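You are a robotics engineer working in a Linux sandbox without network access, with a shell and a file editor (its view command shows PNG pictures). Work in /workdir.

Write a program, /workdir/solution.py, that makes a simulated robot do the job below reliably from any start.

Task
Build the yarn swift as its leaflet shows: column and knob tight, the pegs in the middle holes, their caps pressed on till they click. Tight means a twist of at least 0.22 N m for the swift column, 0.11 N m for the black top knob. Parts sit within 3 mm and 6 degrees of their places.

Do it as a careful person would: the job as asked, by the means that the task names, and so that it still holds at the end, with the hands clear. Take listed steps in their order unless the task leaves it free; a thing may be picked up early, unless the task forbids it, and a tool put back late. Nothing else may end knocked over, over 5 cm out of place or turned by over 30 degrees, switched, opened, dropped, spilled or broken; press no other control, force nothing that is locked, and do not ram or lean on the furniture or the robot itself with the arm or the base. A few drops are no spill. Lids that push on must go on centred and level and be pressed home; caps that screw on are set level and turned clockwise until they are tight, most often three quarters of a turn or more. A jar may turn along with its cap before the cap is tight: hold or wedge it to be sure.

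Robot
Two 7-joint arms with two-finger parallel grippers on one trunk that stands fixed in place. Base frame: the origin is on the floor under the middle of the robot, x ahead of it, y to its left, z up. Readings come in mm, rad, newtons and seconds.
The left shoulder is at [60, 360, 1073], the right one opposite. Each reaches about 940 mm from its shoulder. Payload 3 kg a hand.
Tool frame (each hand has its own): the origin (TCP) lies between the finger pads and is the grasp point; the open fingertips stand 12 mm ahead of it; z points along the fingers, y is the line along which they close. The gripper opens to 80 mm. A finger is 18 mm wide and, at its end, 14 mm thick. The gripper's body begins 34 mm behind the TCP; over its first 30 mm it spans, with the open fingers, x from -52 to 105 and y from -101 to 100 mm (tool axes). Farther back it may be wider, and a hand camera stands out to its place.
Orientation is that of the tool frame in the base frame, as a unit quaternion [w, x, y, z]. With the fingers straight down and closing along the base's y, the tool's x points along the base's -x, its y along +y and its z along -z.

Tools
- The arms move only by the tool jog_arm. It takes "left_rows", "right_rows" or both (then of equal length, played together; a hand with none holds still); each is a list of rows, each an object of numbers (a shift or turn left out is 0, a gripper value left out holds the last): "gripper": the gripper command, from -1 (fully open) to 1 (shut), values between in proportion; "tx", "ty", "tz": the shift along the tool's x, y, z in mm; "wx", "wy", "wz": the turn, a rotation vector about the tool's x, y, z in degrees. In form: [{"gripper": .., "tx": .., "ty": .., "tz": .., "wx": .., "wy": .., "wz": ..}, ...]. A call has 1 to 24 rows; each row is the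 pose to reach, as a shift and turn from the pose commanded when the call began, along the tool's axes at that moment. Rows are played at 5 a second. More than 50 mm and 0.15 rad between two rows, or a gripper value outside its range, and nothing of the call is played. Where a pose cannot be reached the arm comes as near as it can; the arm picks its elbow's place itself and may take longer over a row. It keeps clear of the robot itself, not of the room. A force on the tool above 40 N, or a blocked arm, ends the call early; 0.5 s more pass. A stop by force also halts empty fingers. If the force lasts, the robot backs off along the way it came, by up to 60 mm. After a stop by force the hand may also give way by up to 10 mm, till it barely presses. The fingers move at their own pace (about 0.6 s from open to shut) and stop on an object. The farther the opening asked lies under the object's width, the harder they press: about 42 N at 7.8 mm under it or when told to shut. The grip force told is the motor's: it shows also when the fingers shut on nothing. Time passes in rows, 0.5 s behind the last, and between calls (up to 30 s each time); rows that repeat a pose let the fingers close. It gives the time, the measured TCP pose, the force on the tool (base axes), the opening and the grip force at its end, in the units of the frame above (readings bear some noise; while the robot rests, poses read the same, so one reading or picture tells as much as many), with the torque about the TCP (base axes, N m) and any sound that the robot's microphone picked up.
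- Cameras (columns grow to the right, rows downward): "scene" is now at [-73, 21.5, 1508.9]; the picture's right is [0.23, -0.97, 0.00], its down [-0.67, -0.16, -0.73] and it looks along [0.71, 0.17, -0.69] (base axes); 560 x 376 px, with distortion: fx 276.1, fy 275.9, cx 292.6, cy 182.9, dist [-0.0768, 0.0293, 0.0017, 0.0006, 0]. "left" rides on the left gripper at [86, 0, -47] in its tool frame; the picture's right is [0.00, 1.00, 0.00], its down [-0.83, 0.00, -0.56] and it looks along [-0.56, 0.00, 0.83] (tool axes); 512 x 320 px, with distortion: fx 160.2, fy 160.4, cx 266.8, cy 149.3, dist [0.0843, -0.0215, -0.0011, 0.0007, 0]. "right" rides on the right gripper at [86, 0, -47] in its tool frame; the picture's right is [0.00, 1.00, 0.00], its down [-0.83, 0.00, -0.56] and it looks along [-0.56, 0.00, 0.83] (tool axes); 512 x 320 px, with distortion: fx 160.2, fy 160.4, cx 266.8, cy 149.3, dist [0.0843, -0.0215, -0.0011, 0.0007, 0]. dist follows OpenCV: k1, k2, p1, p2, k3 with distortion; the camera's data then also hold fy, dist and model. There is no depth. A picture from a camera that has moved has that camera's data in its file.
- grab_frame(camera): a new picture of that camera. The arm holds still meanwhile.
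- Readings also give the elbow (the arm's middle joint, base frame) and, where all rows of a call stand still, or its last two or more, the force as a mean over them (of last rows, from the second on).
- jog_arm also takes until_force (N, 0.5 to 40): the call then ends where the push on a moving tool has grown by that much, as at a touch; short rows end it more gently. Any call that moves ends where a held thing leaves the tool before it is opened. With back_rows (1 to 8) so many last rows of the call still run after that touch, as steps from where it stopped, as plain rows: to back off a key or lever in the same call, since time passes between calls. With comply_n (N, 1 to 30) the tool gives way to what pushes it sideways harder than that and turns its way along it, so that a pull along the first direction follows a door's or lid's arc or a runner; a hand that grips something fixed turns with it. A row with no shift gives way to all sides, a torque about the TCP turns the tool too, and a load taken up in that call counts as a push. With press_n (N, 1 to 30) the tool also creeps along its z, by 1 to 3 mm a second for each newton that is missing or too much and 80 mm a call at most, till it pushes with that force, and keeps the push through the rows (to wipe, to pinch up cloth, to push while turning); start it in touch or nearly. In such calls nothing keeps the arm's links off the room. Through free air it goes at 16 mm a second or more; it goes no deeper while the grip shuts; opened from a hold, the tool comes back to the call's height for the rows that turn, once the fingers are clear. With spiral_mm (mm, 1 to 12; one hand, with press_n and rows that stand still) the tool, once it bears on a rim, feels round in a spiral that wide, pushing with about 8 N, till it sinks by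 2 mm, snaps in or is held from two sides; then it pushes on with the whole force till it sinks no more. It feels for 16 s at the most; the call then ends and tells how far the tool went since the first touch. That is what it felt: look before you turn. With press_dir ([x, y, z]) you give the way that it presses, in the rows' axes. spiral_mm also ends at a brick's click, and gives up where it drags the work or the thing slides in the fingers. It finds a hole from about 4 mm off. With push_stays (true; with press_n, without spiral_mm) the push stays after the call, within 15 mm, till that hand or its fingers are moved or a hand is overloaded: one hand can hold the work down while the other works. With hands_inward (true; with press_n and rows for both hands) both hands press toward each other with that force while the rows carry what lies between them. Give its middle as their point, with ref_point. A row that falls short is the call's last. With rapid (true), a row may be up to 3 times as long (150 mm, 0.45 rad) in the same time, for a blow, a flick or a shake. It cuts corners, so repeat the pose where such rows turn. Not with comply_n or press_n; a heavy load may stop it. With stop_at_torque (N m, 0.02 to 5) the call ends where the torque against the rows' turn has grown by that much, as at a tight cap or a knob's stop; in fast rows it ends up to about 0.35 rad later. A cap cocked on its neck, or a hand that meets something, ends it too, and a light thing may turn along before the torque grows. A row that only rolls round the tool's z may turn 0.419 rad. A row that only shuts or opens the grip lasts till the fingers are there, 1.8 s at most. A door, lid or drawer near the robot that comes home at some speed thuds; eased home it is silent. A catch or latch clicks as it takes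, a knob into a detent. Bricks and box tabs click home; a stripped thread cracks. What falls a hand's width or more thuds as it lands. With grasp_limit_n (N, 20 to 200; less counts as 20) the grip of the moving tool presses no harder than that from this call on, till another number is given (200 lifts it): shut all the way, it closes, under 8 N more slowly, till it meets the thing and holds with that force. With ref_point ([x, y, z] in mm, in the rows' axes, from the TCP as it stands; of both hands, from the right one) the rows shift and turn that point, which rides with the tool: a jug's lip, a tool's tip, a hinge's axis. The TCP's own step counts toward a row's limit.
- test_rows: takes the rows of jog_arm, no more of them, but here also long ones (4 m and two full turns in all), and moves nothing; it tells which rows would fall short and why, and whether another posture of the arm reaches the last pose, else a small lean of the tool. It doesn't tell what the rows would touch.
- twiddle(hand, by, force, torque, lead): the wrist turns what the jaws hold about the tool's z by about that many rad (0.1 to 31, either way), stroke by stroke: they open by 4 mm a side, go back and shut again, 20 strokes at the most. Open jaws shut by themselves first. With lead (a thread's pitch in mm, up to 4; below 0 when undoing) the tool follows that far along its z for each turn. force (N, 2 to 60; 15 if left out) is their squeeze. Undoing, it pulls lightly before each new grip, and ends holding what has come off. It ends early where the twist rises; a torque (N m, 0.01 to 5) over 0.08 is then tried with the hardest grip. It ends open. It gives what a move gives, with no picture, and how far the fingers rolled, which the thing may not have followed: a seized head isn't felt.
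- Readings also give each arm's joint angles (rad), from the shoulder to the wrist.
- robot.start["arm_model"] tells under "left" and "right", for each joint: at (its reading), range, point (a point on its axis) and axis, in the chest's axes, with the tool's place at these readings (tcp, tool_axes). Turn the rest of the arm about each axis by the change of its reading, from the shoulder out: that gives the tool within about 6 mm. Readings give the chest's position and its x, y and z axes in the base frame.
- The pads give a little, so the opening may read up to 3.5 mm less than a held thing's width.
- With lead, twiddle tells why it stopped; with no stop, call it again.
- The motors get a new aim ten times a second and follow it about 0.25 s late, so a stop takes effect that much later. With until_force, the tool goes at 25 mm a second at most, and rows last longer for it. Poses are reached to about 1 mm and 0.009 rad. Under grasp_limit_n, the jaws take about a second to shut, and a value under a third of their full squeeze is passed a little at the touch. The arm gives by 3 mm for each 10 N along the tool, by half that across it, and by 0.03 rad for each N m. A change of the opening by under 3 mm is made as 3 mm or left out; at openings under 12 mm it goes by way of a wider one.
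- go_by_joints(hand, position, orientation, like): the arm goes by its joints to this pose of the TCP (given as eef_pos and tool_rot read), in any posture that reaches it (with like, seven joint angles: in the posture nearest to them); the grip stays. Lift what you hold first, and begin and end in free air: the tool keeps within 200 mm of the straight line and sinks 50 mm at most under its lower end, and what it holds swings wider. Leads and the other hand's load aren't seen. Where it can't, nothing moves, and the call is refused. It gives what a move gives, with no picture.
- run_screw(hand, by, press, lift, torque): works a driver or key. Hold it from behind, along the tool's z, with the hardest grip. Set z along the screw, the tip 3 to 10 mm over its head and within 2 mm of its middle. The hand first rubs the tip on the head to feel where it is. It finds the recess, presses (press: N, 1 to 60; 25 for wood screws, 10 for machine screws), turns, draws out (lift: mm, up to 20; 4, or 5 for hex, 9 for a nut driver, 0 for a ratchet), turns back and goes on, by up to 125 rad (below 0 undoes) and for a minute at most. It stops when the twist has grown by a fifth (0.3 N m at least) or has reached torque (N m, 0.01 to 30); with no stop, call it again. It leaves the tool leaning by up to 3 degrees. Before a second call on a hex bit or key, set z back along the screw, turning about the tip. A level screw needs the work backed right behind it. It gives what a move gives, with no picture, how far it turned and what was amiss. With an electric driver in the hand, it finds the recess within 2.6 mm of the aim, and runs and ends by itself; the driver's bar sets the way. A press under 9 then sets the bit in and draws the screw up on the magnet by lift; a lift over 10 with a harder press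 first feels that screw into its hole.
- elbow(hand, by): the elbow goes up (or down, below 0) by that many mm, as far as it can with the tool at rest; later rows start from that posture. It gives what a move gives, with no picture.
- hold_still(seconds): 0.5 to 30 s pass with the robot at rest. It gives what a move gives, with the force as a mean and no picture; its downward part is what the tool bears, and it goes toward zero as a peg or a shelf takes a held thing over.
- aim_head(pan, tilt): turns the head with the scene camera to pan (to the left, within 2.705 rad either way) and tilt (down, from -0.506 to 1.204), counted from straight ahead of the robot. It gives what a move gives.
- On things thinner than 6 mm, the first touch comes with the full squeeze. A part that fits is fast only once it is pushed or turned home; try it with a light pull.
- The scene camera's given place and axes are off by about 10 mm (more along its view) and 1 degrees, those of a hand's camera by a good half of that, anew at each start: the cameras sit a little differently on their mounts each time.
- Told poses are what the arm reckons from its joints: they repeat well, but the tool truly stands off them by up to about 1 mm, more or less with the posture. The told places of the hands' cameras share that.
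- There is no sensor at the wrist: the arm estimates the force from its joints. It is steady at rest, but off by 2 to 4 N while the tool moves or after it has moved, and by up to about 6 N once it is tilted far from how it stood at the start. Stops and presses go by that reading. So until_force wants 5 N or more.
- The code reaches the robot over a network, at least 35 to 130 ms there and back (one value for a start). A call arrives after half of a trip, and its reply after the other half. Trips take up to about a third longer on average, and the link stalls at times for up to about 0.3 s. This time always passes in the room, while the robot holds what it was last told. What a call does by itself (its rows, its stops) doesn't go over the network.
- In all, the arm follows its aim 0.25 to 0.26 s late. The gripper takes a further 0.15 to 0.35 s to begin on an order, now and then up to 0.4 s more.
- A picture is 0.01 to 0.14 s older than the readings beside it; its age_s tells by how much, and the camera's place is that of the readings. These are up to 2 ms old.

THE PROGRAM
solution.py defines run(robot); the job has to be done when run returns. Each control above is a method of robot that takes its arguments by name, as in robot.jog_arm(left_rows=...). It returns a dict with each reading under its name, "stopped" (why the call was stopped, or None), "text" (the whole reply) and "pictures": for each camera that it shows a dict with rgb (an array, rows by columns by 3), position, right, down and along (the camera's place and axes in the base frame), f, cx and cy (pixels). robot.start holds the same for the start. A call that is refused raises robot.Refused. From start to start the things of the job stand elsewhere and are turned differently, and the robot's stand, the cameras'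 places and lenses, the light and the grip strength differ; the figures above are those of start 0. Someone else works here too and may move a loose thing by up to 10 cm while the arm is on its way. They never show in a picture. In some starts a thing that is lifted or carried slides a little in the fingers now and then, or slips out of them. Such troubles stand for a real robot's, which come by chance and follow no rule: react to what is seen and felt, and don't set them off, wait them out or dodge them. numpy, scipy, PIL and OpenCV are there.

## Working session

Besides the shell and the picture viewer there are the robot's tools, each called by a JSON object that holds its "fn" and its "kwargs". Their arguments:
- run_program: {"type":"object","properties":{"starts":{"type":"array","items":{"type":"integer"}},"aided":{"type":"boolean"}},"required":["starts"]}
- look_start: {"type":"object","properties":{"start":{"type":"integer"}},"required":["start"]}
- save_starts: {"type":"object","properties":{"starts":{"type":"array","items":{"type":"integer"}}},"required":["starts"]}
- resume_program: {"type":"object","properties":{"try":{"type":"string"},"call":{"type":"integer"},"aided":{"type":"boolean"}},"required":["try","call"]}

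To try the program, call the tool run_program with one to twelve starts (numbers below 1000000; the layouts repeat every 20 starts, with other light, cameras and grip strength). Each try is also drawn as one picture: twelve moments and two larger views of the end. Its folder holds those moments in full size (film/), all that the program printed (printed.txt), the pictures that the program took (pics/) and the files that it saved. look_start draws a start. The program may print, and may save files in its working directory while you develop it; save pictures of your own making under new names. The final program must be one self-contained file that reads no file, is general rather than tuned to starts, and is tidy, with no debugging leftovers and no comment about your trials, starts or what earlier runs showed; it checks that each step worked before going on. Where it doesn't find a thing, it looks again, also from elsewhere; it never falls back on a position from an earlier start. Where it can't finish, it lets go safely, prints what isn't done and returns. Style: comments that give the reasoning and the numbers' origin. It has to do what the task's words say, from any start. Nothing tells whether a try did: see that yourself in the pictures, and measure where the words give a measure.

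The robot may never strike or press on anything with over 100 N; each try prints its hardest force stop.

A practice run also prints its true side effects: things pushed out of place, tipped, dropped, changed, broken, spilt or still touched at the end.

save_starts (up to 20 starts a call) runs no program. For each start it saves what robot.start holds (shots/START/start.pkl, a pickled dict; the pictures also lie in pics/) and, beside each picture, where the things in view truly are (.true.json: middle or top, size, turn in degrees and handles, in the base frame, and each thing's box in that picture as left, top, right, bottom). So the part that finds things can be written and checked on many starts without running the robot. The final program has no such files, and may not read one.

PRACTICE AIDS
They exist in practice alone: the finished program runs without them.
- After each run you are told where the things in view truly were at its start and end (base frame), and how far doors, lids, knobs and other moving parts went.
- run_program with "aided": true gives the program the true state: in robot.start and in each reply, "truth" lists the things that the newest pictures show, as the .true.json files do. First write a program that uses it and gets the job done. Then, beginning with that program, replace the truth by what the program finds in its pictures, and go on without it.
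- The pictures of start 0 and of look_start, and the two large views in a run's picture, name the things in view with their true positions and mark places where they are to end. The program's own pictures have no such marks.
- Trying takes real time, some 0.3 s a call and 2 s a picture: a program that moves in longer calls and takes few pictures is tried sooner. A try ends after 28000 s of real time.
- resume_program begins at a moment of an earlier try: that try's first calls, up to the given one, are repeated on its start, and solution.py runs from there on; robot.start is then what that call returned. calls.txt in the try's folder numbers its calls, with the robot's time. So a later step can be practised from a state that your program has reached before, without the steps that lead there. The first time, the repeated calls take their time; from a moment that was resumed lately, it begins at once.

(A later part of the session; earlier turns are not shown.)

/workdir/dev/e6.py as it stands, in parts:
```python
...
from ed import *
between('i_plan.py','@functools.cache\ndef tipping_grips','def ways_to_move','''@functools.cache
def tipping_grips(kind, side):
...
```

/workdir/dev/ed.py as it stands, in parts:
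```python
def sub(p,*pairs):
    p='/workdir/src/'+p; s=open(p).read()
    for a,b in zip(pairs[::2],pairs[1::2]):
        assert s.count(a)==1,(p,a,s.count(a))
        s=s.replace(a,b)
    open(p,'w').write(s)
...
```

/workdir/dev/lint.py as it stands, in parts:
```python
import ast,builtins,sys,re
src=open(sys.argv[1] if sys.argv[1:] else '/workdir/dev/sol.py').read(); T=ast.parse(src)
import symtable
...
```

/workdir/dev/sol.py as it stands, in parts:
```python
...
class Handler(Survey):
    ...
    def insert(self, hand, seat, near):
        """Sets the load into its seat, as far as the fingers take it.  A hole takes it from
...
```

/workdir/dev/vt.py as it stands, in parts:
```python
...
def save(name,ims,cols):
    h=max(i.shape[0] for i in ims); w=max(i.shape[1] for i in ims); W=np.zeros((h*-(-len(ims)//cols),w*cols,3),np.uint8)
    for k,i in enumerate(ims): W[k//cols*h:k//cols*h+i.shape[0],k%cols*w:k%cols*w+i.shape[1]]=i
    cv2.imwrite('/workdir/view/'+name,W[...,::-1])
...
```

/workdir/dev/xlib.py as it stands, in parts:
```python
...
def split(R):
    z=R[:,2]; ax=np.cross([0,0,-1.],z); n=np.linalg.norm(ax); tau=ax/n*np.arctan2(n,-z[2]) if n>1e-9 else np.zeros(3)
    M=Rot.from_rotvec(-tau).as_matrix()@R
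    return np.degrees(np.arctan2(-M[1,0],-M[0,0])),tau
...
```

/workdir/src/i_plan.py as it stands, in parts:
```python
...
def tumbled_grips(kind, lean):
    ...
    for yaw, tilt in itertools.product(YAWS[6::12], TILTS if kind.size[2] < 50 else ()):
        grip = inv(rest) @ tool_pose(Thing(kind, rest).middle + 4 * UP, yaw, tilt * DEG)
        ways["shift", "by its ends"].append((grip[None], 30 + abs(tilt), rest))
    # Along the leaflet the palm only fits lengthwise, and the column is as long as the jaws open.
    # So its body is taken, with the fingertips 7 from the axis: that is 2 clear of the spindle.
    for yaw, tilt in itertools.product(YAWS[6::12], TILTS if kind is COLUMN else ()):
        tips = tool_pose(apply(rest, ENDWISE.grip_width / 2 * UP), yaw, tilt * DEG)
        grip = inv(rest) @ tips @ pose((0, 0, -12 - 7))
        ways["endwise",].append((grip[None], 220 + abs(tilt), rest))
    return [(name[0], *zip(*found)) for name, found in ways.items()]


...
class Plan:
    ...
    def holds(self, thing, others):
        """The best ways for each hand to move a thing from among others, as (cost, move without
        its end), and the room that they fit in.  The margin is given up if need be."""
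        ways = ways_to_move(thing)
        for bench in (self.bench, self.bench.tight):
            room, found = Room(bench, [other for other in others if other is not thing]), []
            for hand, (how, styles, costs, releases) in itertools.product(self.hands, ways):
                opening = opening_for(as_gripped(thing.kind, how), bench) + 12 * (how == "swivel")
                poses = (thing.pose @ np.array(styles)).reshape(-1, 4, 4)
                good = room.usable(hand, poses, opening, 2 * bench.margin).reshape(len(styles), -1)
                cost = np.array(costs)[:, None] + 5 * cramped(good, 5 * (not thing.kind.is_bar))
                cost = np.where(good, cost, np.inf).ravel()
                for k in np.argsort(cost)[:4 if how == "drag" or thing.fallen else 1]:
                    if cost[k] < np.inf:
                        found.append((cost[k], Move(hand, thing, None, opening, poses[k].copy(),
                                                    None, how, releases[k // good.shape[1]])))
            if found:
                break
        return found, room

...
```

```bash
cd /workdir; cat > /tmp/e2.py <<'EOF'
import sys; sys.path.insert(0,'/workdir/dev')
from ed import *
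sub('i_plan.py',
'''220 + abs(tilt), rest))''','''300 + abs(tilt), rest))''',
'''            for hand, (how, styles, costs, releases) in itertools.product(self.hands, ways):
''','''            for hand, (how, styles, costs, releases) in itertools.product(self.hands, ways):
                if how == "endwise" and bench is self.bench:
                    continue    # the pads only overlap the body by 10, so this is the last resort
''')
EOF
python3 /tmp/e2.py && bash dev/build.sh && cp dev/sol.py solution.py && rm -rf dev/src_075 && cp -r src dev/src_075; diff runs/072_start1034/solution.py solution.py; awk 'length>100' solution.py | wc -l; cd dev; timeout 20 python3 lint.py | tail -5; timeout 60 python3 t_1037.py | head -3
```

```text
1346a1347,1348
> ENDWISE = replace(COLUMN, grip_width=40)    # the column, if gripped by the ends of its body
> SHIFTS = ("shift", "endwise")               # moves after which a tumbled part lies as before
1428a1431,1436
>     # Along the leaflet the palm only fits lengthwise, and the column is as long as the jaws open.
>     # So its body is taken, with the fingertips 7 from the axis: that is 2 clear of the spindle.
>     for yaw, tilt in itertools.product(YAWS[6::12], TILTS if kind is COLUMN else ()):
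>         tips = tool_pose(apply(rest, ENDWISE.grip_width / 2 * UP), yaw, tilt * DEG)
>         grip = inv(rest) @ tips @ pose((0, 0, -12 - 7))
>         ways["endwise",].append((grip[None], 300 + abs(tilt), rest))
1469a1478,1481
> def as_gripped(kind, how):
>     return ENDWISE if how == "endwise" else kind
> 
> 
1478c1490
<     how: str             # "mount", "carry", "shift", "swivel", "tip", "drag" or "lift"
---
>     how: str             # "mount", "carry", "swivel", "tip", "drag", "lift" or one of SHIFTS
1580c1592,1594
<                 opening = opening_for(thing.kind, bench) + 12 * (how == "swivel")
---
>                 if how == "endwise" and bench is self.bench:
>                     continue    # the pads only overlap the body by 10, so this is the last resort
>                 opening = opening_for(as_gripped(thing.kind, how), bench) + 12 * (how == "swivel")
1655c1669
<             cost = lying() if move.how in ("shift", "swivel") else upright
---
>             cost = lying() if move.how in (*SHIFTS, "swivel") else upright
1668c1682
<             if move.how in ("shift", "swivel"):
---
>             if move.how in (*SHIFTS, "swivel"):
1735c1749
<         return None if move and move.how == "shift" and "carry" in ways else move
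---
>         return None if move and move.how in SHIFTS and "carry" in ways else move
2325c2339,2340
<         if not (hand.holds(kind) or thing.fallen and -4 < hand.opening - kind.size[2] < 2):
---
>         by_its_ends = thing.fallen and -4 < hand.opening - kind.size[2] < 2
>         if not (hand.holds(as_gripped(kind, move.how)) or by_its_ends):
2335,2336c2350,2352
<         in_hand[1, 3] -= Thing(thing.kind, in_hand).middle[1]
<         hand.load = Thing(thing.kind, in_hand)
---
>         if move.how != "endwise":
>             in_hand[1, 3] -= Thing(thing.kind, in_hand).middle[1]
>         hand.load = Thing(as_gripped(thing.kind, move.how), in_hand)
0
undefined ['self']
unused []
unused methods []
unknown attrs set()
frame [ 515. -175.  745.] leaflet [887. 175. 745.] -0.0 12.999999999999996 2.0
869 -79 [(318, 'endwise', 'left', 18, 48), (351, 'endwise', 'left', 51, 48)]
[('endwise', 'column', array([685.,  55., 762.])), ('carry', 'column', array([725.,  35., 785.])), ('carry', 'pale arm', array([685., 355., 755.])), ('mount', 'column', array([724., 185., 807.]))] 2.830488920211792
Traceback (most recent call last):
  File "/workdir/dev/t_1037.py", line 14, in <module>
    h,_=plan.holds(col,plan.fixed+plan.loose); print(x,a,[(round(c),m.how,m.hand.name,round(180-tilt_of(m.start)/DEG),round(m.opening)) for c,m in h][:6],flush=True)
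                                               ~~~~~^^^^^^^^^^^^^^^^^^^^^^^^^^^^^^^^^^^^^^^^^^^^^^^^^^^^^^^^^^^^^^^^^^^^^^^^^^^^^^^^^^^^^^^^^^^^^^^^^^^^^^^^^^^^^^^^^
BrokenPipeError: [Errno 32] Broken pipe
Exception ignored on flushing sys.stdout:
BrokenPipeError: [Errno 32] Broken pipe
```

{"fn": "run_program", "kwargs": {"starts": [1044,1045,1046,1047,1048,1049,1050,1051,1052,1053]}}

```text
start 1044: the program ran to its end; ended at 1187 s after 784 calls; force stops 0; side effects: none; picture: runs/075_start1044/film.png
truly, at the start (base frame, mm): studded swift foot middle [631.0, 14.0, 762.0], turned 176.0 degrees; cross foot middle [477.0, -50.0, 756.0], turned -43.0 degrees; white bearing ring middle [768.0, 234.0, 748.0], turned 56.0 degrees; brass washer middle [814.0, 205.0, 747.0], turned 65.0 degrees; pale swift arm middle [718.0, 131.0, 755.0], turned -45.0 degrees; dark swift arm middle [760.0, 173.0, 755.0], turned -45.0 degrees; skein peg middle [369.0, -48.0, 791.0], turned -137.0 degrees; skein peg middle [398.0, -79.0, 791.0], turned -137.0 degrees; skein peg middle [426.0, -110.0, 791.0], turned -137.0 degrees; skein peg middle [455.0, -141.0, 791.0], turned -137.0 degrees; swift column middle [413.0, -178.0, 785.0], turned 9.0 degrees; black top knob middle [465.0, -228.0, 757.0], turned 62.0 degrees; green peg cap middle [289.0, -112.0, 754.0], turned 61.0 degrees; green peg cap middle [339.0, -156.0, 754.0], turned 154.0 degrees; green peg cap middle [498.0, -315.0, 754.0], turned 59.0 degrees; green peg cap middle [581.0, -184.0, 754.0], turned -105.0 degrees
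truly, at the end (base frame, mm): studded swift foot middle [623.0, 18.0, 762.0], turned 176.0 degrees; cross foot middle [623.0, 19.0, 756.0], turned -93.0 degrees; brass washer middle [623.0, 18.0, 835.0], turned -60.0 degrees; pale swift arm middle [623.0, 19.0, 823.0], turned 178.0 degrees; dark swift arm middle [623.0, 19.0, 823.0], turned -93.0 degrees; skein peg middle [616.0, -96.0, 861.0], turned -136.0 degrees; skein peg middle [508.0, 22.0, 861.0], turned -78.0 degrees; skein peg middle [630.0, 133.0, 861.0], turned -168.0 degrees; skein peg middle [738.0, 16.0, 861.0], turned -65.0 degrees; swift column middle [623.0, 18.0, 807.0], turned 91.0 degrees; black top knob middle [623.0, 18.0, 851.0], turned -104.0 degrees; green peg cap middle [508.0, 22.0, 902.0], turned 163.0 degrees; green peg cap middle [630.0, 133.0, 902.0], turned 164.0 degrees; green peg cap middle [738.0, 16.0, 902.0], turned 11.0 degrees; green peg cap middle [616.0, -96.0, 902.0], turned 164.0 degrees
The column takes a twist of 0.31 N m.
The black knob takes a twist of 0.33 N m.
The yarn swift is built.

start 1045: the program ran to its end; ended at 1159 s after 768 calls; force stops 0; side effects: none; picture: runs/075_start1045/film.png
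truly, at the start (base frame, mm): studded swift foot middle [685.0, 63.0, 762.0], turned -179.0 degrees; cross foot middle [676.0, -90.0, 756.0], turned 25.0 degrees; white bearing ring middle [716.0, 122.0, 748.0], turned 158.0 degrees; brass washer middle [637.0, 142.0, 747.0], turned 4.0 degrees; pale swift arm middle [715.0, 200.0, 755.0], turned 0.0 degrees; dark swift arm middle [790.0, 300.0, 755.0], turned 5.0 degrees; skein peg middle [581.0, -190.0, 791.0], turned -95.0 degrees; skein peg middle [622.0, -194.0, 791.0], turned -95.0 degrees; skein peg middle [664.0, -198.0, 791.0], turned -95.0 degrees; skein peg middle [706.0, -202.0, 791.0], turned -95.0 degrees; swift column middle [789.0, -196.0, 785.0], turned 123.0 degrees; black top knob middle [895.0, -214.0, 757.0], turned -157.0 degrees; green peg cap middle [589.0, -294.0, 754.0], turned -51.0 degrees; green peg cap middle [656.0, -273.0, 754.0], turned 174.0 degrees; green peg cap middle [733.0, -286.0, 754.0], turned -170.0 degrees; green peg cap middle [844.0, -40.0, 754.0], turned 131.0 degrees
truly, at the end (base frame, mm): studded swift foot middle [653.0, -21.0, 762.0], turned 27.0 degrees; cross foot middle [652.0, -22.0, 756.0], turned 117.0 degrees; pale swift arm middle [652.0, -21.0, 823.0], turned -153.0 degrees; dark swift arm middle [652.0, -21.0, 823.0], turned -64.0 degrees; skein peg middle [702.0, -125.0, 861.0], turned -47.0 degrees; skein peg middle [550.0, -74.0, 861.0], turned 100.0 degrees; skein peg middle [603.0, 83.0, 861.0], turned -18.0 degrees; skein peg middle [755.0, 32.0, 861.0], turned -125.0 degrees; swift column middle [653.0, -21.0, 807.0], turned -90.0 degrees; black top knob middle [653.0, -21.0, 851.0], turned 19.0 degrees; green peg cap middle [755.0,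 32.0, 902.0], turned -72.0 degrees; green peg cap middle [603.0, 83.0, 902.0], turned -128.0 degrees; green peg cap middle [550.0, -74.0, 902.0], turned 168.0 degrees; green peg cap middle [702.0, -125.0, 902.0], turned 144.0 degrees; blue tension roller middle [540.0, 479.0, 757.0], turned -90.0 degrees; red crank grip middle [540.0, 591.0, 769.0], turned -90.0 degrees
The column takes a twist of 0.44 N m.
The black knob takes a twist of 0.32 N m.
The yarn swift is built.

start 1046: the program ran to its end; ended at 1154 s after 787 calls; force stops 1, the hardest at 40 N; side effects: none; picture: runs/075_start1046/film.png
truly, at the start (base frame, mm): studded swift foot middle [621.0, 244.0, 762.0], turned -112.0 degrees; cross foot middle [651.0, 46.0, 756.0], turned 2.0 degrees; white bearing ring middle [751.0, 173.0, 748.0], turned 9.0 degrees; brass washer middle [523.0, 150.0, 747.0], turned -179.0 degrees; pale swift arm middle [665.0, 400.0, 755.0], turned 0.0 degrees; dark swift arm middle [648.0, 452.0, 755.0], turned -4.0 degrees; skein peg middle [532.0, -7.0, 791.0], turned -90.0 degrees; skein peg middle [574.0, -7.0, 791.0], turned -90.0 degrees; skein peg middle [616.0, -7.0, 791.0], turned -90.0 degrees; skein peg middle [658.0, -7.0, 791.0], turned -90.0 degrees; swift column middle [786.0, 314.0, 785.0], turned -133.0 degrees; black top knob middle [758.0, 235.0, 757.0], turned -28.0 degrees; green peg cap middle [517.0, 228.0, 754.0], turned -42.0 degrees; green peg cap middle [516.0, -65.0, 754.0], turned -82.0 degrees; green peg cap middle [769.0, -74.0, 754.0], turned 59.0 degrees; green peg cap middle [818.0, -96.0, 754.0], turned -134.0 degrees
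truly, at the end (base frame, mm): studded swift foot middle [647.0, 195.0, 762.0], turned -47.0 degrees; cross foot middle [647.0, 195.0, 756.0], turned -136.0 degrees; brass washer middle [646.0, 195.0, 835.0], turned 163.0 degrees; pale swift arm middle [646.0, 195.0, 823.0], turned -47.0 degrees; dark swift arm middle [646.0, 195.0, 823.0], turned -137.0 degrees; skein peg middle [730.0, 274.0, 861.0], turned -135.0 degrees; skein peg middle [725.0, 111.0, 861.0], turned -121.0 degrees; skein peg middle [563.0, 117.0, 861.0], turned 148.0 degrees; skein peg middle [568.0, 279.0, 861.0], turned -122.0 degrees; swift column middle [647.0, 195.0, 807.0], turned -65.0 degrees; black top knob middle [647.0, 195.0, 851.0], turned -135.0 degrees; green peg cap middle [730.0, 274.0, 902.0], turned 150.0 degrees; green peg cap middle [568.0, 279.0, 902.0], turned -55.0 degrees; green peg cap middle [563.0, 117.0, 902.0], turned 29.0 degrees; green peg cap middle [725.0, 111.0, 902.0], turned -77.0 degrees; black end cap middle [498.0, 623.0, 751.0], turned -90.0 degrees
The column takes a twist of 0.36 N m.
The black knob takes a twist of 0.31 N m.
The yarn swift is built.

start 1047: the program ran to its end; ended at 1155 s after 783 calls; force stops 0; side effects: none; picture: runs/075_start1047/film.png
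truly, at the start (base frame, mm): studded swift foot middle [614.0, 221.0, 762.0], turned -168.0 degrees; cross foot middle [603.0, 99.0, 756.0], turned 18.0 degrees; white bearing ring middle [615.0, 311.0, 748.0], turned 94.0 degrees; brass washer middle [537.0, 314.0, 747.0], turned 134.0 degrees; pale swift arm middle [654.0, 404.0, 755.0], turned -2.0 degrees; dark swift arm middle [749.0, 479.0, 755.0], turned 6.0 degrees; skein peg middle [548.0, -1.0, 791.0], turned -110.0 degrees; skein peg middle [587.0, -15.0, 791.0], turned -110.0 degrees; skein peg middle [627.0, -30.0, 791.0], turned -110.0 degrees; skein peg middle [666.0, -44.0, 791.0], turned -110.0 degrees; swift column middle [784.0, 141.0, 785.0], turned -132.0 degrees; black top knob middle [885.0, -29.0, 757.0], turned -117.0 degrees; green peg cap middle [485.0, -86.0, 754.0], turned -129.0 degrees; green peg cap middle [656.0, -100.0, 754.0], turned 86.0 degrees; green peg cap middle [784.0, 49.0, 754.0], turned 138.0 degrees; green peg cap middle [724.0, -90.0, 754.0], turned -37.0 degrees
truly, at the end (base frame, mm): studded swift foot middle [646.0, 215.0, 762.0], turned 162.0 degrees; cross foot middle [646.0, 215.0, 756.0], turned -107.0 degrees; brass washer middle [646.0, 215.0, 835.0], turned 161.0 degrees; pale swift arm middle [645.0, 215.0, 823.0], turned -17.0 degrees; dark swift arm middle [645.0, 215.0, 823.0], turned -109.0 degrees; skein peg middle [536.0, 250.0, 861.0], turned -62.0 degrees; skein peg middle [608.0, 106.0, 861.0], turned -168.0 degrees; skein peg middle [755.0, 181.0, 861.0], turned -52.0 degrees; skein peg middle [683.0, 324.0, 861.0], turned -134.0 degrees; swift column middle [646.0, 215.0, 807.0], turned -66.0 degrees; black top knob middle [646.0,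 215.0, 851.0], turned -134.0 degrees; green peg cap middle [608.0, 106.0, 902.0], turned -148.0 degrees; green peg cap middle [755.0, 181.0, 902.0], turned 156.0 degrees; green peg cap middle [683.0, 324.0, 902.0], turned 17.0 degrees; green peg cap middle [536.0, 250.0, 902.0], turned 84.0 degrees; black end cap middle [498.0, 623.0, 751.0], turned -90.0 degrees
The column takes a twist of 0.38 N m.
The black knob takes a twist of 0.28 N m.
The yarn swift is built.

start 1048: the program ran to its end; ended at 1665 s after 1026 calls; force stops 0; side effects: none; picture: runs/075_start1048/film.png
truly, at the start (base frame, mm): studded swift foot middle [760.0, 73.0, 762.0], turned -138.0 degrees; cross foot middle [634.0, -41.0, 756.0], turned -46.0 degrees; white bearing ring middle [674.0, 153.0, 748.0], turned 137.0 degrees; brass washer middle [634.0, 190.0, 747.0], turned -159.0 degrees; pale swift arm middle [867.0, 212.0, 755.0], turned -46.0 degrees; dark swift arm middle [930.0, 266.0, 755.0], turned -34.0 degrees; skein peg middle [503.0, -9.0, 791.0], turned -130.0 degrees; skein peg middle [535.0, -36.0, 791.0], turned -130.0 degrees; skein peg middle [568.0, -63.0, 791.0], turned -130.0 degrees; skein peg middle [600.0, -90.0, 791.0], turned -130.0 degrees; swift column middle [717.0, -261.0, 785.0], turned -154.0 degrees; black top knob middle [542.0, -167.0, 757.0], turned 67.0 degrees; green peg cap middle [582.0, 104.0, 754.0], turned 91.0 degrees; green peg cap middle [430.0, -3.0, 754.0], turned -164.0 degrees; green peg cap middle [754.0, -22.0, 754.0], turned -10.0 degrees; green peg cap middle [660.0, -165.0, 754.0], turned 19.0 degrees
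truly, at the end (base frame, mm): studded swift foot middle [643.0, 75.0, 762.0], turned -76.0 degrees; cross foot middle [643.0, 75.0, 756.0], turned 14.0 degrees; brass washer middle [643.0, 76.0, 835.0], turned -158.0 degrees; pale swift arm middle [643.0, 75.0, 823.0], turned -76.0 degrees; dark swift arm middle [643.0, 76.0, 823.0], turned 14.0 degrees; skein peg middle [755.0, 104.0, 861.0], turned -31.0 degrees; skein peg middle [671.0, -36.0, 861.0], turned -169.0 degrees; skein peg middle [531.0, 47.0, 861.0], turned 75.0 degrees; skein peg middle [615.0, 187.0, 861.0], turned 149.0 degrees; swift column middle [643.0, 75.0, 807.0], turned 99.0 degrees; black top knob middle [643.0, 75.0, 851.0], turned 111.0 degrees; green peg cap middle [755.0, 105.0, 902.0], turned 83.0 degrees; green peg cap middle [531.0, 47.0, 902.0], turned 17.0 degrees; green peg cap middle [671.0, -36.0, 902.0], turned 104.0 degrees; green peg cap middle [615.0, 187.0, 902.0], turned 161.0 degrees
Trouble: the left hand was stopped: stopped in row 17 (left hand): the held thing left the tool; the commanded pose is now the measured one.
Trouble: the cross foot slipped out of the fingers.
Trouble: the cross foot doesn't go flush.
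The column takes a twist of 0.34 N m.
The black knob takes a twist of 0.28 N m.
The yarn swift is built.

start 1049: the program ran to its end; ended at 1230 s after 818 calls; force stops 0; side effects: none; picture: runs/075_start1049/film.png
truly, at the start (base frame, mm): studded swift foot middle [647.0, 127.0, 762.0], turned 37.0 degrees; cross foot middle [738.0, -89.0, 756.0], turned -2.0 degrees; white bearing ring middle [825.0, 112.0, 748.0], turned 162.0 degrees; brass washer middle [817.0, 185.0, 747.0], turned -150.0 degrees; pale swift arm middle [710.0, 252.0, 755.0], turned 0.0 degrees; dark swift arm middle [704.0, 322.0, 755.0], turned -9.0 degrees; skein peg middle [613.0, -185.0, 791.0], turned -75.0 degrees; skein peg middle [654.0, -174.0, 791.0], turned -75.0 degrees; skein peg middle [694.0, -163.0, 791.0], turned -75.0 degrees; skein peg middle [735.0, -152.0, 791.0], turned -75.0 degrees; swift column middle [747.0, -7.0, 785.0], turned -81.0 degrees; black top knob middle [812.0, -151.0, 757.0], turned 70.0 degrees; green peg cap middle [595.0, -37.0, 754.0], turned -15.0 degrees; green peg cap middle [653.0, -239.0, 754.0], turned 83.0 degrees; green peg cap middle [929.0, -205.0, 754.0], turned 96.0 degrees; green peg cap middle [858.0, -229.0, 754.0], turned -119.0 degrees
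truly, at the end (base frame, mm): studded swift foot middle [652.0, 41.0, 762.0], turned -166.0 degrees; cross foot middle [651.0, 42.0, 756.0], turned 104.0 degrees; brass washer middle [651.0, 41.0, 835.0], turned 117.0 degrees; pale swift arm middle [651.0, 41.0, 823.0], turned 14.0 degrees; dark swift arm middle [651.0, 42.0, 823.0], turned -76.0 degrees; skein peg middle [763.0, 69.0, 861.0], turned 73.0 degrees; skein peg middle [622.0, 153.0, 861.0], turned -14.0 degrees; skein peg middle [539.0, 14.0, 861.0], turned -122.0 degrees; skein peg middle [679.0, -70.0, 861.0], turned -62.0 degrees; swift column middle [652.0, 41.0, 807.0], turned 36.0 degrees; black top knob middle [652.0, 41.0, 851.0], turned -112.0 degrees; green peg cap middle [763.0, 69.0, 902.0], turned 25.0 degrees; green peg cap middle [622.0, 153.0, 902.0], turned 133.0 degrees; green peg cap middle [679.0, -70.0, 902.0], turned 150.0 degrees; green peg cap middle [539.0, 14.0, 902.0], turned -166.0 degrees; blue tension roller middle [540.0, 529.0, 757.0], turned -90.0 degrees
The column takes a twist of 0.35 N m.
The black knob takes a twist of 0.25 N m.
The yarn swift is built.

start 1050: the program ran to its end; ended at 1224 s after 789 calls; force stops 0; side effects: none; picture: runs/075_start1050/film.png
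truly, at the start (base frame, mm): studded swift foot middle [715.0, 125.0, 762.0], turned -90.0 degrees; cross foot middle [666.0, -43.0, 756.0], turned -173.0 degrees; white bearing ring middle [643.0, 60.0, 748.0], turned 11.0 degrees; brass washer middle [641.0, 225.0, 747.0], turned -99.0 degrees; pale swift arm middle [699.0, 302.0, 755.0], turned -5.0 degrees; dark swift arm middle [725.0, 373.0, 755.0], turned 4.0 degrees; skein peg middle [577.0, -115.0, 791.0], turned -88.0 degrees; skein peg middle [619.0, -114.0, 791.0], turned -88.0 degrees; skein peg middle [661.0, -113.0, 791.0], turned -88.0 degrees; skein peg middle [703.0, -112.0, 791.0], turned -88.0 degrees; swift column middle [765.0, -136.0, 785.0], turned 121.0 degrees; black top knob middle [879.0, -175.0, 757.0], turned 73.0 degrees; green peg cap middle [561.0, -191.0, 754.0], turned 45.0 degrees; green peg cap middle [620.0, -187.0, 754.0], turned -95.0 degrees; green peg cap middle [813.0, -192.0, 754.0], turned 67.0 degrees; green peg cap middle [772.0, 108.0, 754.0], turned -51.0 degrees
truly, at the end (base frame, mm): studded swift foot middle [633.0, 159.0, 762.0], turned -46.0 degrees; cross foot middle [633.0, 158.0, 756.0], turned -136.0 degrees; brass washer middle [633.0, 159.0, 835.0], turned 155.0 degrees; pale swift arm middle [633.0, 158.0, 823.0], turned -46.0 degrees; dark swift arm middle [633.0, 158.0, 823.0], turned -136.0 degrees; skein peg middle [715.0, 239.0, 861.0], turned -137.0 degrees; skein peg middle [712.0, 75.0, 861.0], turned -120.0 degrees; skein peg middle [551.0, 78.0, 861.0], turned 146.0 degrees; skein peg middle [553.0, 241.0, 861.0], turned -105.0 degrees; swift column middle [633.0, 159.0, 807.0], turned -95.0 degrees; black top knob middle [633.0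, 159.0, 851.0], turned -152.0 degrees; green peg cap middle [712.0, 75.0, 902.0], turned 94.0 degrees; green peg cap middle [553.0, 241.0, 902.0], turned -49.0 degrees; green peg cap middle [551.0, 78.0, 902.0], turned 46.0 degrees; green peg cap middle [715.0, 239.0, 902.0], turned -56.0 degrees; black end cap middle [548.0, 523.0, 751.0], turned -90.0 degrees
The column takes a twist of 0.33 N m.
The black knob takes a twist of 0.23 N m.
The yarn swift is built.

start 1051: the program ran to its end; ended at 1165 s after 796 calls; force stops 1, the hardest at 40 N; side effects: none; picture: runs/075_start1051/film.png
truly, at the start (base frame, mm): studded swift foot middle [646.0, 179.0, 762.0], turned -122.0 degrees; cross foot middle [611.0, -28.0, 756.0], turned -47.0 degrees; white bearing ring middle [786.0, 57.0, 748.0], turned -150.0 degrees; brass washer middle [765.0, -2.0, 747.0], turned -57.0 degrees; pale swift arm middle [846.0, 211.0, 755.0], turned -48.0 degrees; dark swift arm middle [911.0, 268.0, 755.0], turned -53.0 degrees; skein peg middle [503.0, -1.0, 791.0], turned -137.0 degrees; skein peg middle [532.0, -31.0, 791.0], turned -137.0 degrees; skein peg middle [561.0, -62.0, 791.0], turned -137.0 degrees; skein peg middle [589.0, -93.0, 791.0], turned -137.0 degrees; swift column middle [725.0, -275.0, 785.0], turned 138.0 degrees; black top knob middle [667.0, -232.0, 757.0], turned -127.0 degrees; green peg cap middle [443.0, -48.0, 754.0], turned 149.0 degrees; green peg cap middle [483.0, -108.0, 754.0], turned -108.0 degrees; green peg cap middle [693.0, 64.0, 754.0], turned -157.0 degrees; green peg cap middle [567.0, -170.0, 754.0], turned -128.0 degrees
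truly, at the end (base frame, mm): studded swift foot middle [691.0, 140.0, 762.0], turned -93.0 degrees; cross foot middle [691.0, 141.0, 756.0], turned -2.0 degrees; brass washer middle [691.0, 141.0, 835.0], turned 65.0 degrees; pale swift arm middle [691.0, 141.0, 823.0], turned -92.0 degrees; dark swift arm middle [691.0, 141.0, 823.0], turned -2.0 degrees; skein peg middle [694.0, 255.0, 861.0], turned 164.0 degrees; skein peg middle [575.0, 145.0, 861.0], turned -78.0 degrees; skein peg middle [688.0, 26.0, 861.0], turned -136.0 degrees; skein peg middle [806.0, 138.0, 861.0], turned -16.0 degrees; swift column middle [691.0, 140.0, 807.0], turned -81.0 degrees; black top knob middle [691.0, 140.0, 851.0], turned 34.0 degrees; green peg cap middle [575.0, 145.0, 902.0], turned -124.0 degrees; green peg cap middle [688.0, 26.0, 902.0], turned -108.0 degrees; green peg cap middle [806.0, 138.0, 902.0], turned -129.0 degrees; green peg cap middle [694.0, 255.0, 902.0], turned -172.0 degrees
The column takes a twist of 0.38 N m.
The black knob takes a twist of 0.37 N m.
The yarn swift is built.

start 1052: the program ran to its end; ended at 1314 s after 827 calls; force stops 0; side effects: none; picture: runs/075_start1052/film.png
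truly, at the start (base frame, mm): studded swift foot middle [687.0, 10.0, 762.0], turned -99.0 degrees; cross foot middle [660.0, -149.0, 756.0], turned -2.0 degrees; white bearing ring middle [565.0, 24.0, 748.0], turned 41.0 degrees; brass washer middle [747.0, 319.0, 747.0], turned 146.0 degrees; pale swift arm middle [714.0, 199.0, 755.0], turned 6.0 degrees; dark swift arm middle [706.0, 264.0, 755.0], turned 2.0 degrees; skein peg middle [582.0, -207.0, 791.0], turned -90.0 degrees; skein peg middle [624.0, -207.0, 791.0], turned -90.0 degrees; skein peg middle [666.0, -207.0, 791.0], turned -90.0 degrees; skein peg middle [708.0, -207.0, 791.0], turned -90.0 degrees; swift column middle [718.0, -282.0, 785.0], turned -78.0 degrees; black top knob middle [761.0, -82.0, 757.0], turned -76.0 degrees; green peg cap middle [554.0, -277.0, 754.0], turned -9.0 degrees; green peg cap middle [615.0, -264.0, 754.0], turned -74.0 degrees; green peg cap middle [845.0, -85.0, 754.0], turned 19.0 degrees; green peg cap middle [846.0, -227.0, 754.0], turned -161.0 degrees
truly, at the end (base frame, mm): studded swift foot middle [683.0, 39.0, 762.0], turned -123.0 degrees; cross foot middle [683.0, 39.0, 756.0], turned 147.0 degrees; brass washer middle [683.0, 38.0, 835.0], turned -6.0 degrees; pale swift arm middle [683.0, 39.0, 823.0], turned -122.0 degrees; dark swift arm middle [683.0, 39.0, 823.0], turned -32.0 degrees; skein peg middle [743.0, 136.0, 861.0], turned 179.0 degrees; skein peg middle [585.0, 99.0, 861.0], turned 44.0 degrees; skein peg middle [622.0, -59.0, 861.0], turned -59.0 degrees; skein peg middle [781.0, -22.0, 861.0], turned -41.0 degrees; swift column middle [683.0, 39.0, 807.0], turned 64.0 degrees; black top knob middle [683.0, 39.0, 851.0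], turned 14.0 degrees; green peg cap middle [622.0, -59.0, 902.0], turned -23.0 degrees; green peg cap middle [585.0, 99.0, 902.0], turned 2.0 degrees; green peg cap middle [743.0, 136.0, 902.0], turned -106.0 degrees; green peg cap middle [781.0, -22.0, 902.0], turned -77.0 degrees; blue tension roller middle [540.0, 479.0, 757.0], turned -90.0 degrees
Trouble: the green cap doesn't show where it should be.
The column takes a twist of 0.45 N m.
The black knob takes a twist of 0.32 N m.
The yarn swift is built.

start 1053: the program ran to its end; ended at 1182 s after 770 calls; force stops 0; side effects: none; picture: runs/075_start1053/film.png
truly, at the start (base frame, mm): studded swift foot middle [670.0, 110.0, 762.0], turned -176.0 degrees; cross foot middle [744.0, 29.0, 756.0], turned -5.0 degrees; white bearing ring middle [712.0, 185.0, 748.0], turned 65.0 degrees; brass washer middle [605.0, -40.0, 747.0], turned 70.0 degrees; pale swift arm middle [699.0, 266.0, 755.0], turned 1.0 degrees; dark swift arm middle [712.0, 328.0, 755.0], turned -2.0 degrees; skein peg middle [597.0, -139.0, 791.0], turned -69.0 degrees; skein peg middle [637.0, -124.0, 791.0], turned -69.0 degrees; skein peg middle [676.0, -108.0, 791.0], turned -69.0 degrees; skein peg middle [715.0, -93.0, 791.0], turned -69.0 degrees; swift column middle [794.0, -42.0, 785.0], turned 145.0 degrees; black top knob middle [780.0, -129.0, 757.0], turned -111.0 degrees; green peg cap middle [533.0, -14.0, 754.0], turned 5.0 degrees; green peg cap middle [673.0, -197.0, 754.0], turned -114.0 degrees; green peg cap middle [895.0, -225.0, 754.0], turned -136.0 degrees; green peg cap middle [842.0, -184.0, 754.0], turned 115.0 degrees
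truly, at the end (base frame, mm): studded swift foot middle [665.0, 108.0, 762.0], turned -168.0 degrees; cross foot middle [665.0, 108.0, 756.0], turned -78.0 degrees; brass washer middle [665.0, 108.0, 835.0], turned 79.0 degrees; pale swift arm middle [665.0, 108.0, 823.0], turned 14.0 degrees; dark swift arm middle [665.0, 108.0, 823.0], turned -78.0 degrees; skein peg middle [689.0, -4.0, 861.0], turned -66.0 degrees; skein peg middle [553.0, 81.0, 861.0], turned 73.0 degrees; skein peg middle [641.0, 221.0, 861.0], turned -174.0 degrees; skein peg middle [777.0, 135.0, 861.0], turned 58.0 degrees; swift column middle [665.0, 108.0, 807.0], turned 12.0 degrees; black top knob middle [665.0, 108.0, 851.0], turned -10.0 degrees; green peg cap middle [777.0, 135.0, 902.0], turned -25.0 degrees; green peg cap middle [553.0, 81.0, 902.0], turned -161.0 degrees; green peg cap middle [689.0, -4.0, 902.0], turned -119.0 degrees; green peg cap middle [641.0, 221.0, 902.0], turned 129.0 degrees; blue tension roller middle [540.0, 529.0, 757.0], turned -90.0 degrees
The column takes a twist of 0.42 N m.
The black knob takes a twist of 0.35 N m.
The yarn swift is built.
```

```bash
cd /workdir; cmp solution.py runs/075_start1044/solution.py && echo same; python3 - <<'EOF'
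import glob,os
from PIL import Image
R='runs/075_start1045'
P=sorted(glob.glob(R+'/pics/*.png'),key=lambda f:int(os.path.basename(f).split('_')[0]))
n=len(P); S=[P[int(n*f)] for f in (.50,.52,.54,.56,.58,.60,.62,.64,.66)]
W=Image.new('RGB',(1536,960))
for k,p in enumerate(S): W.paste(Image.open(p).convert('RGB').resize((512,320)),((k%3)*512,(k//3)*320))
W.save('/tmp/m.png')
EOF
```

```text
same
```

View /tmp/m.png

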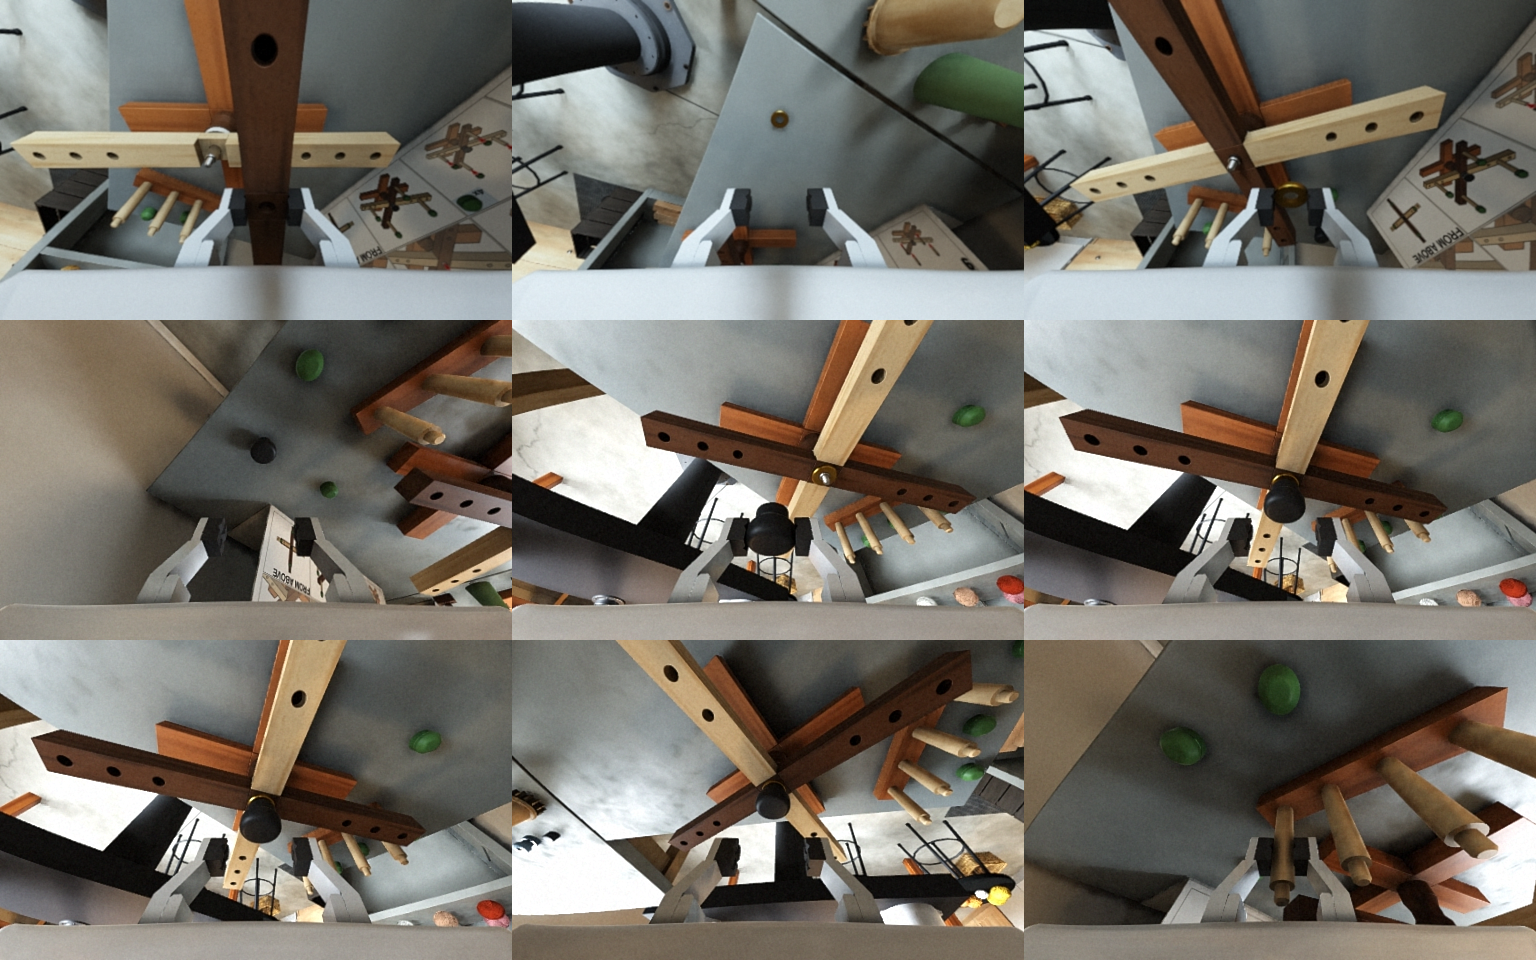

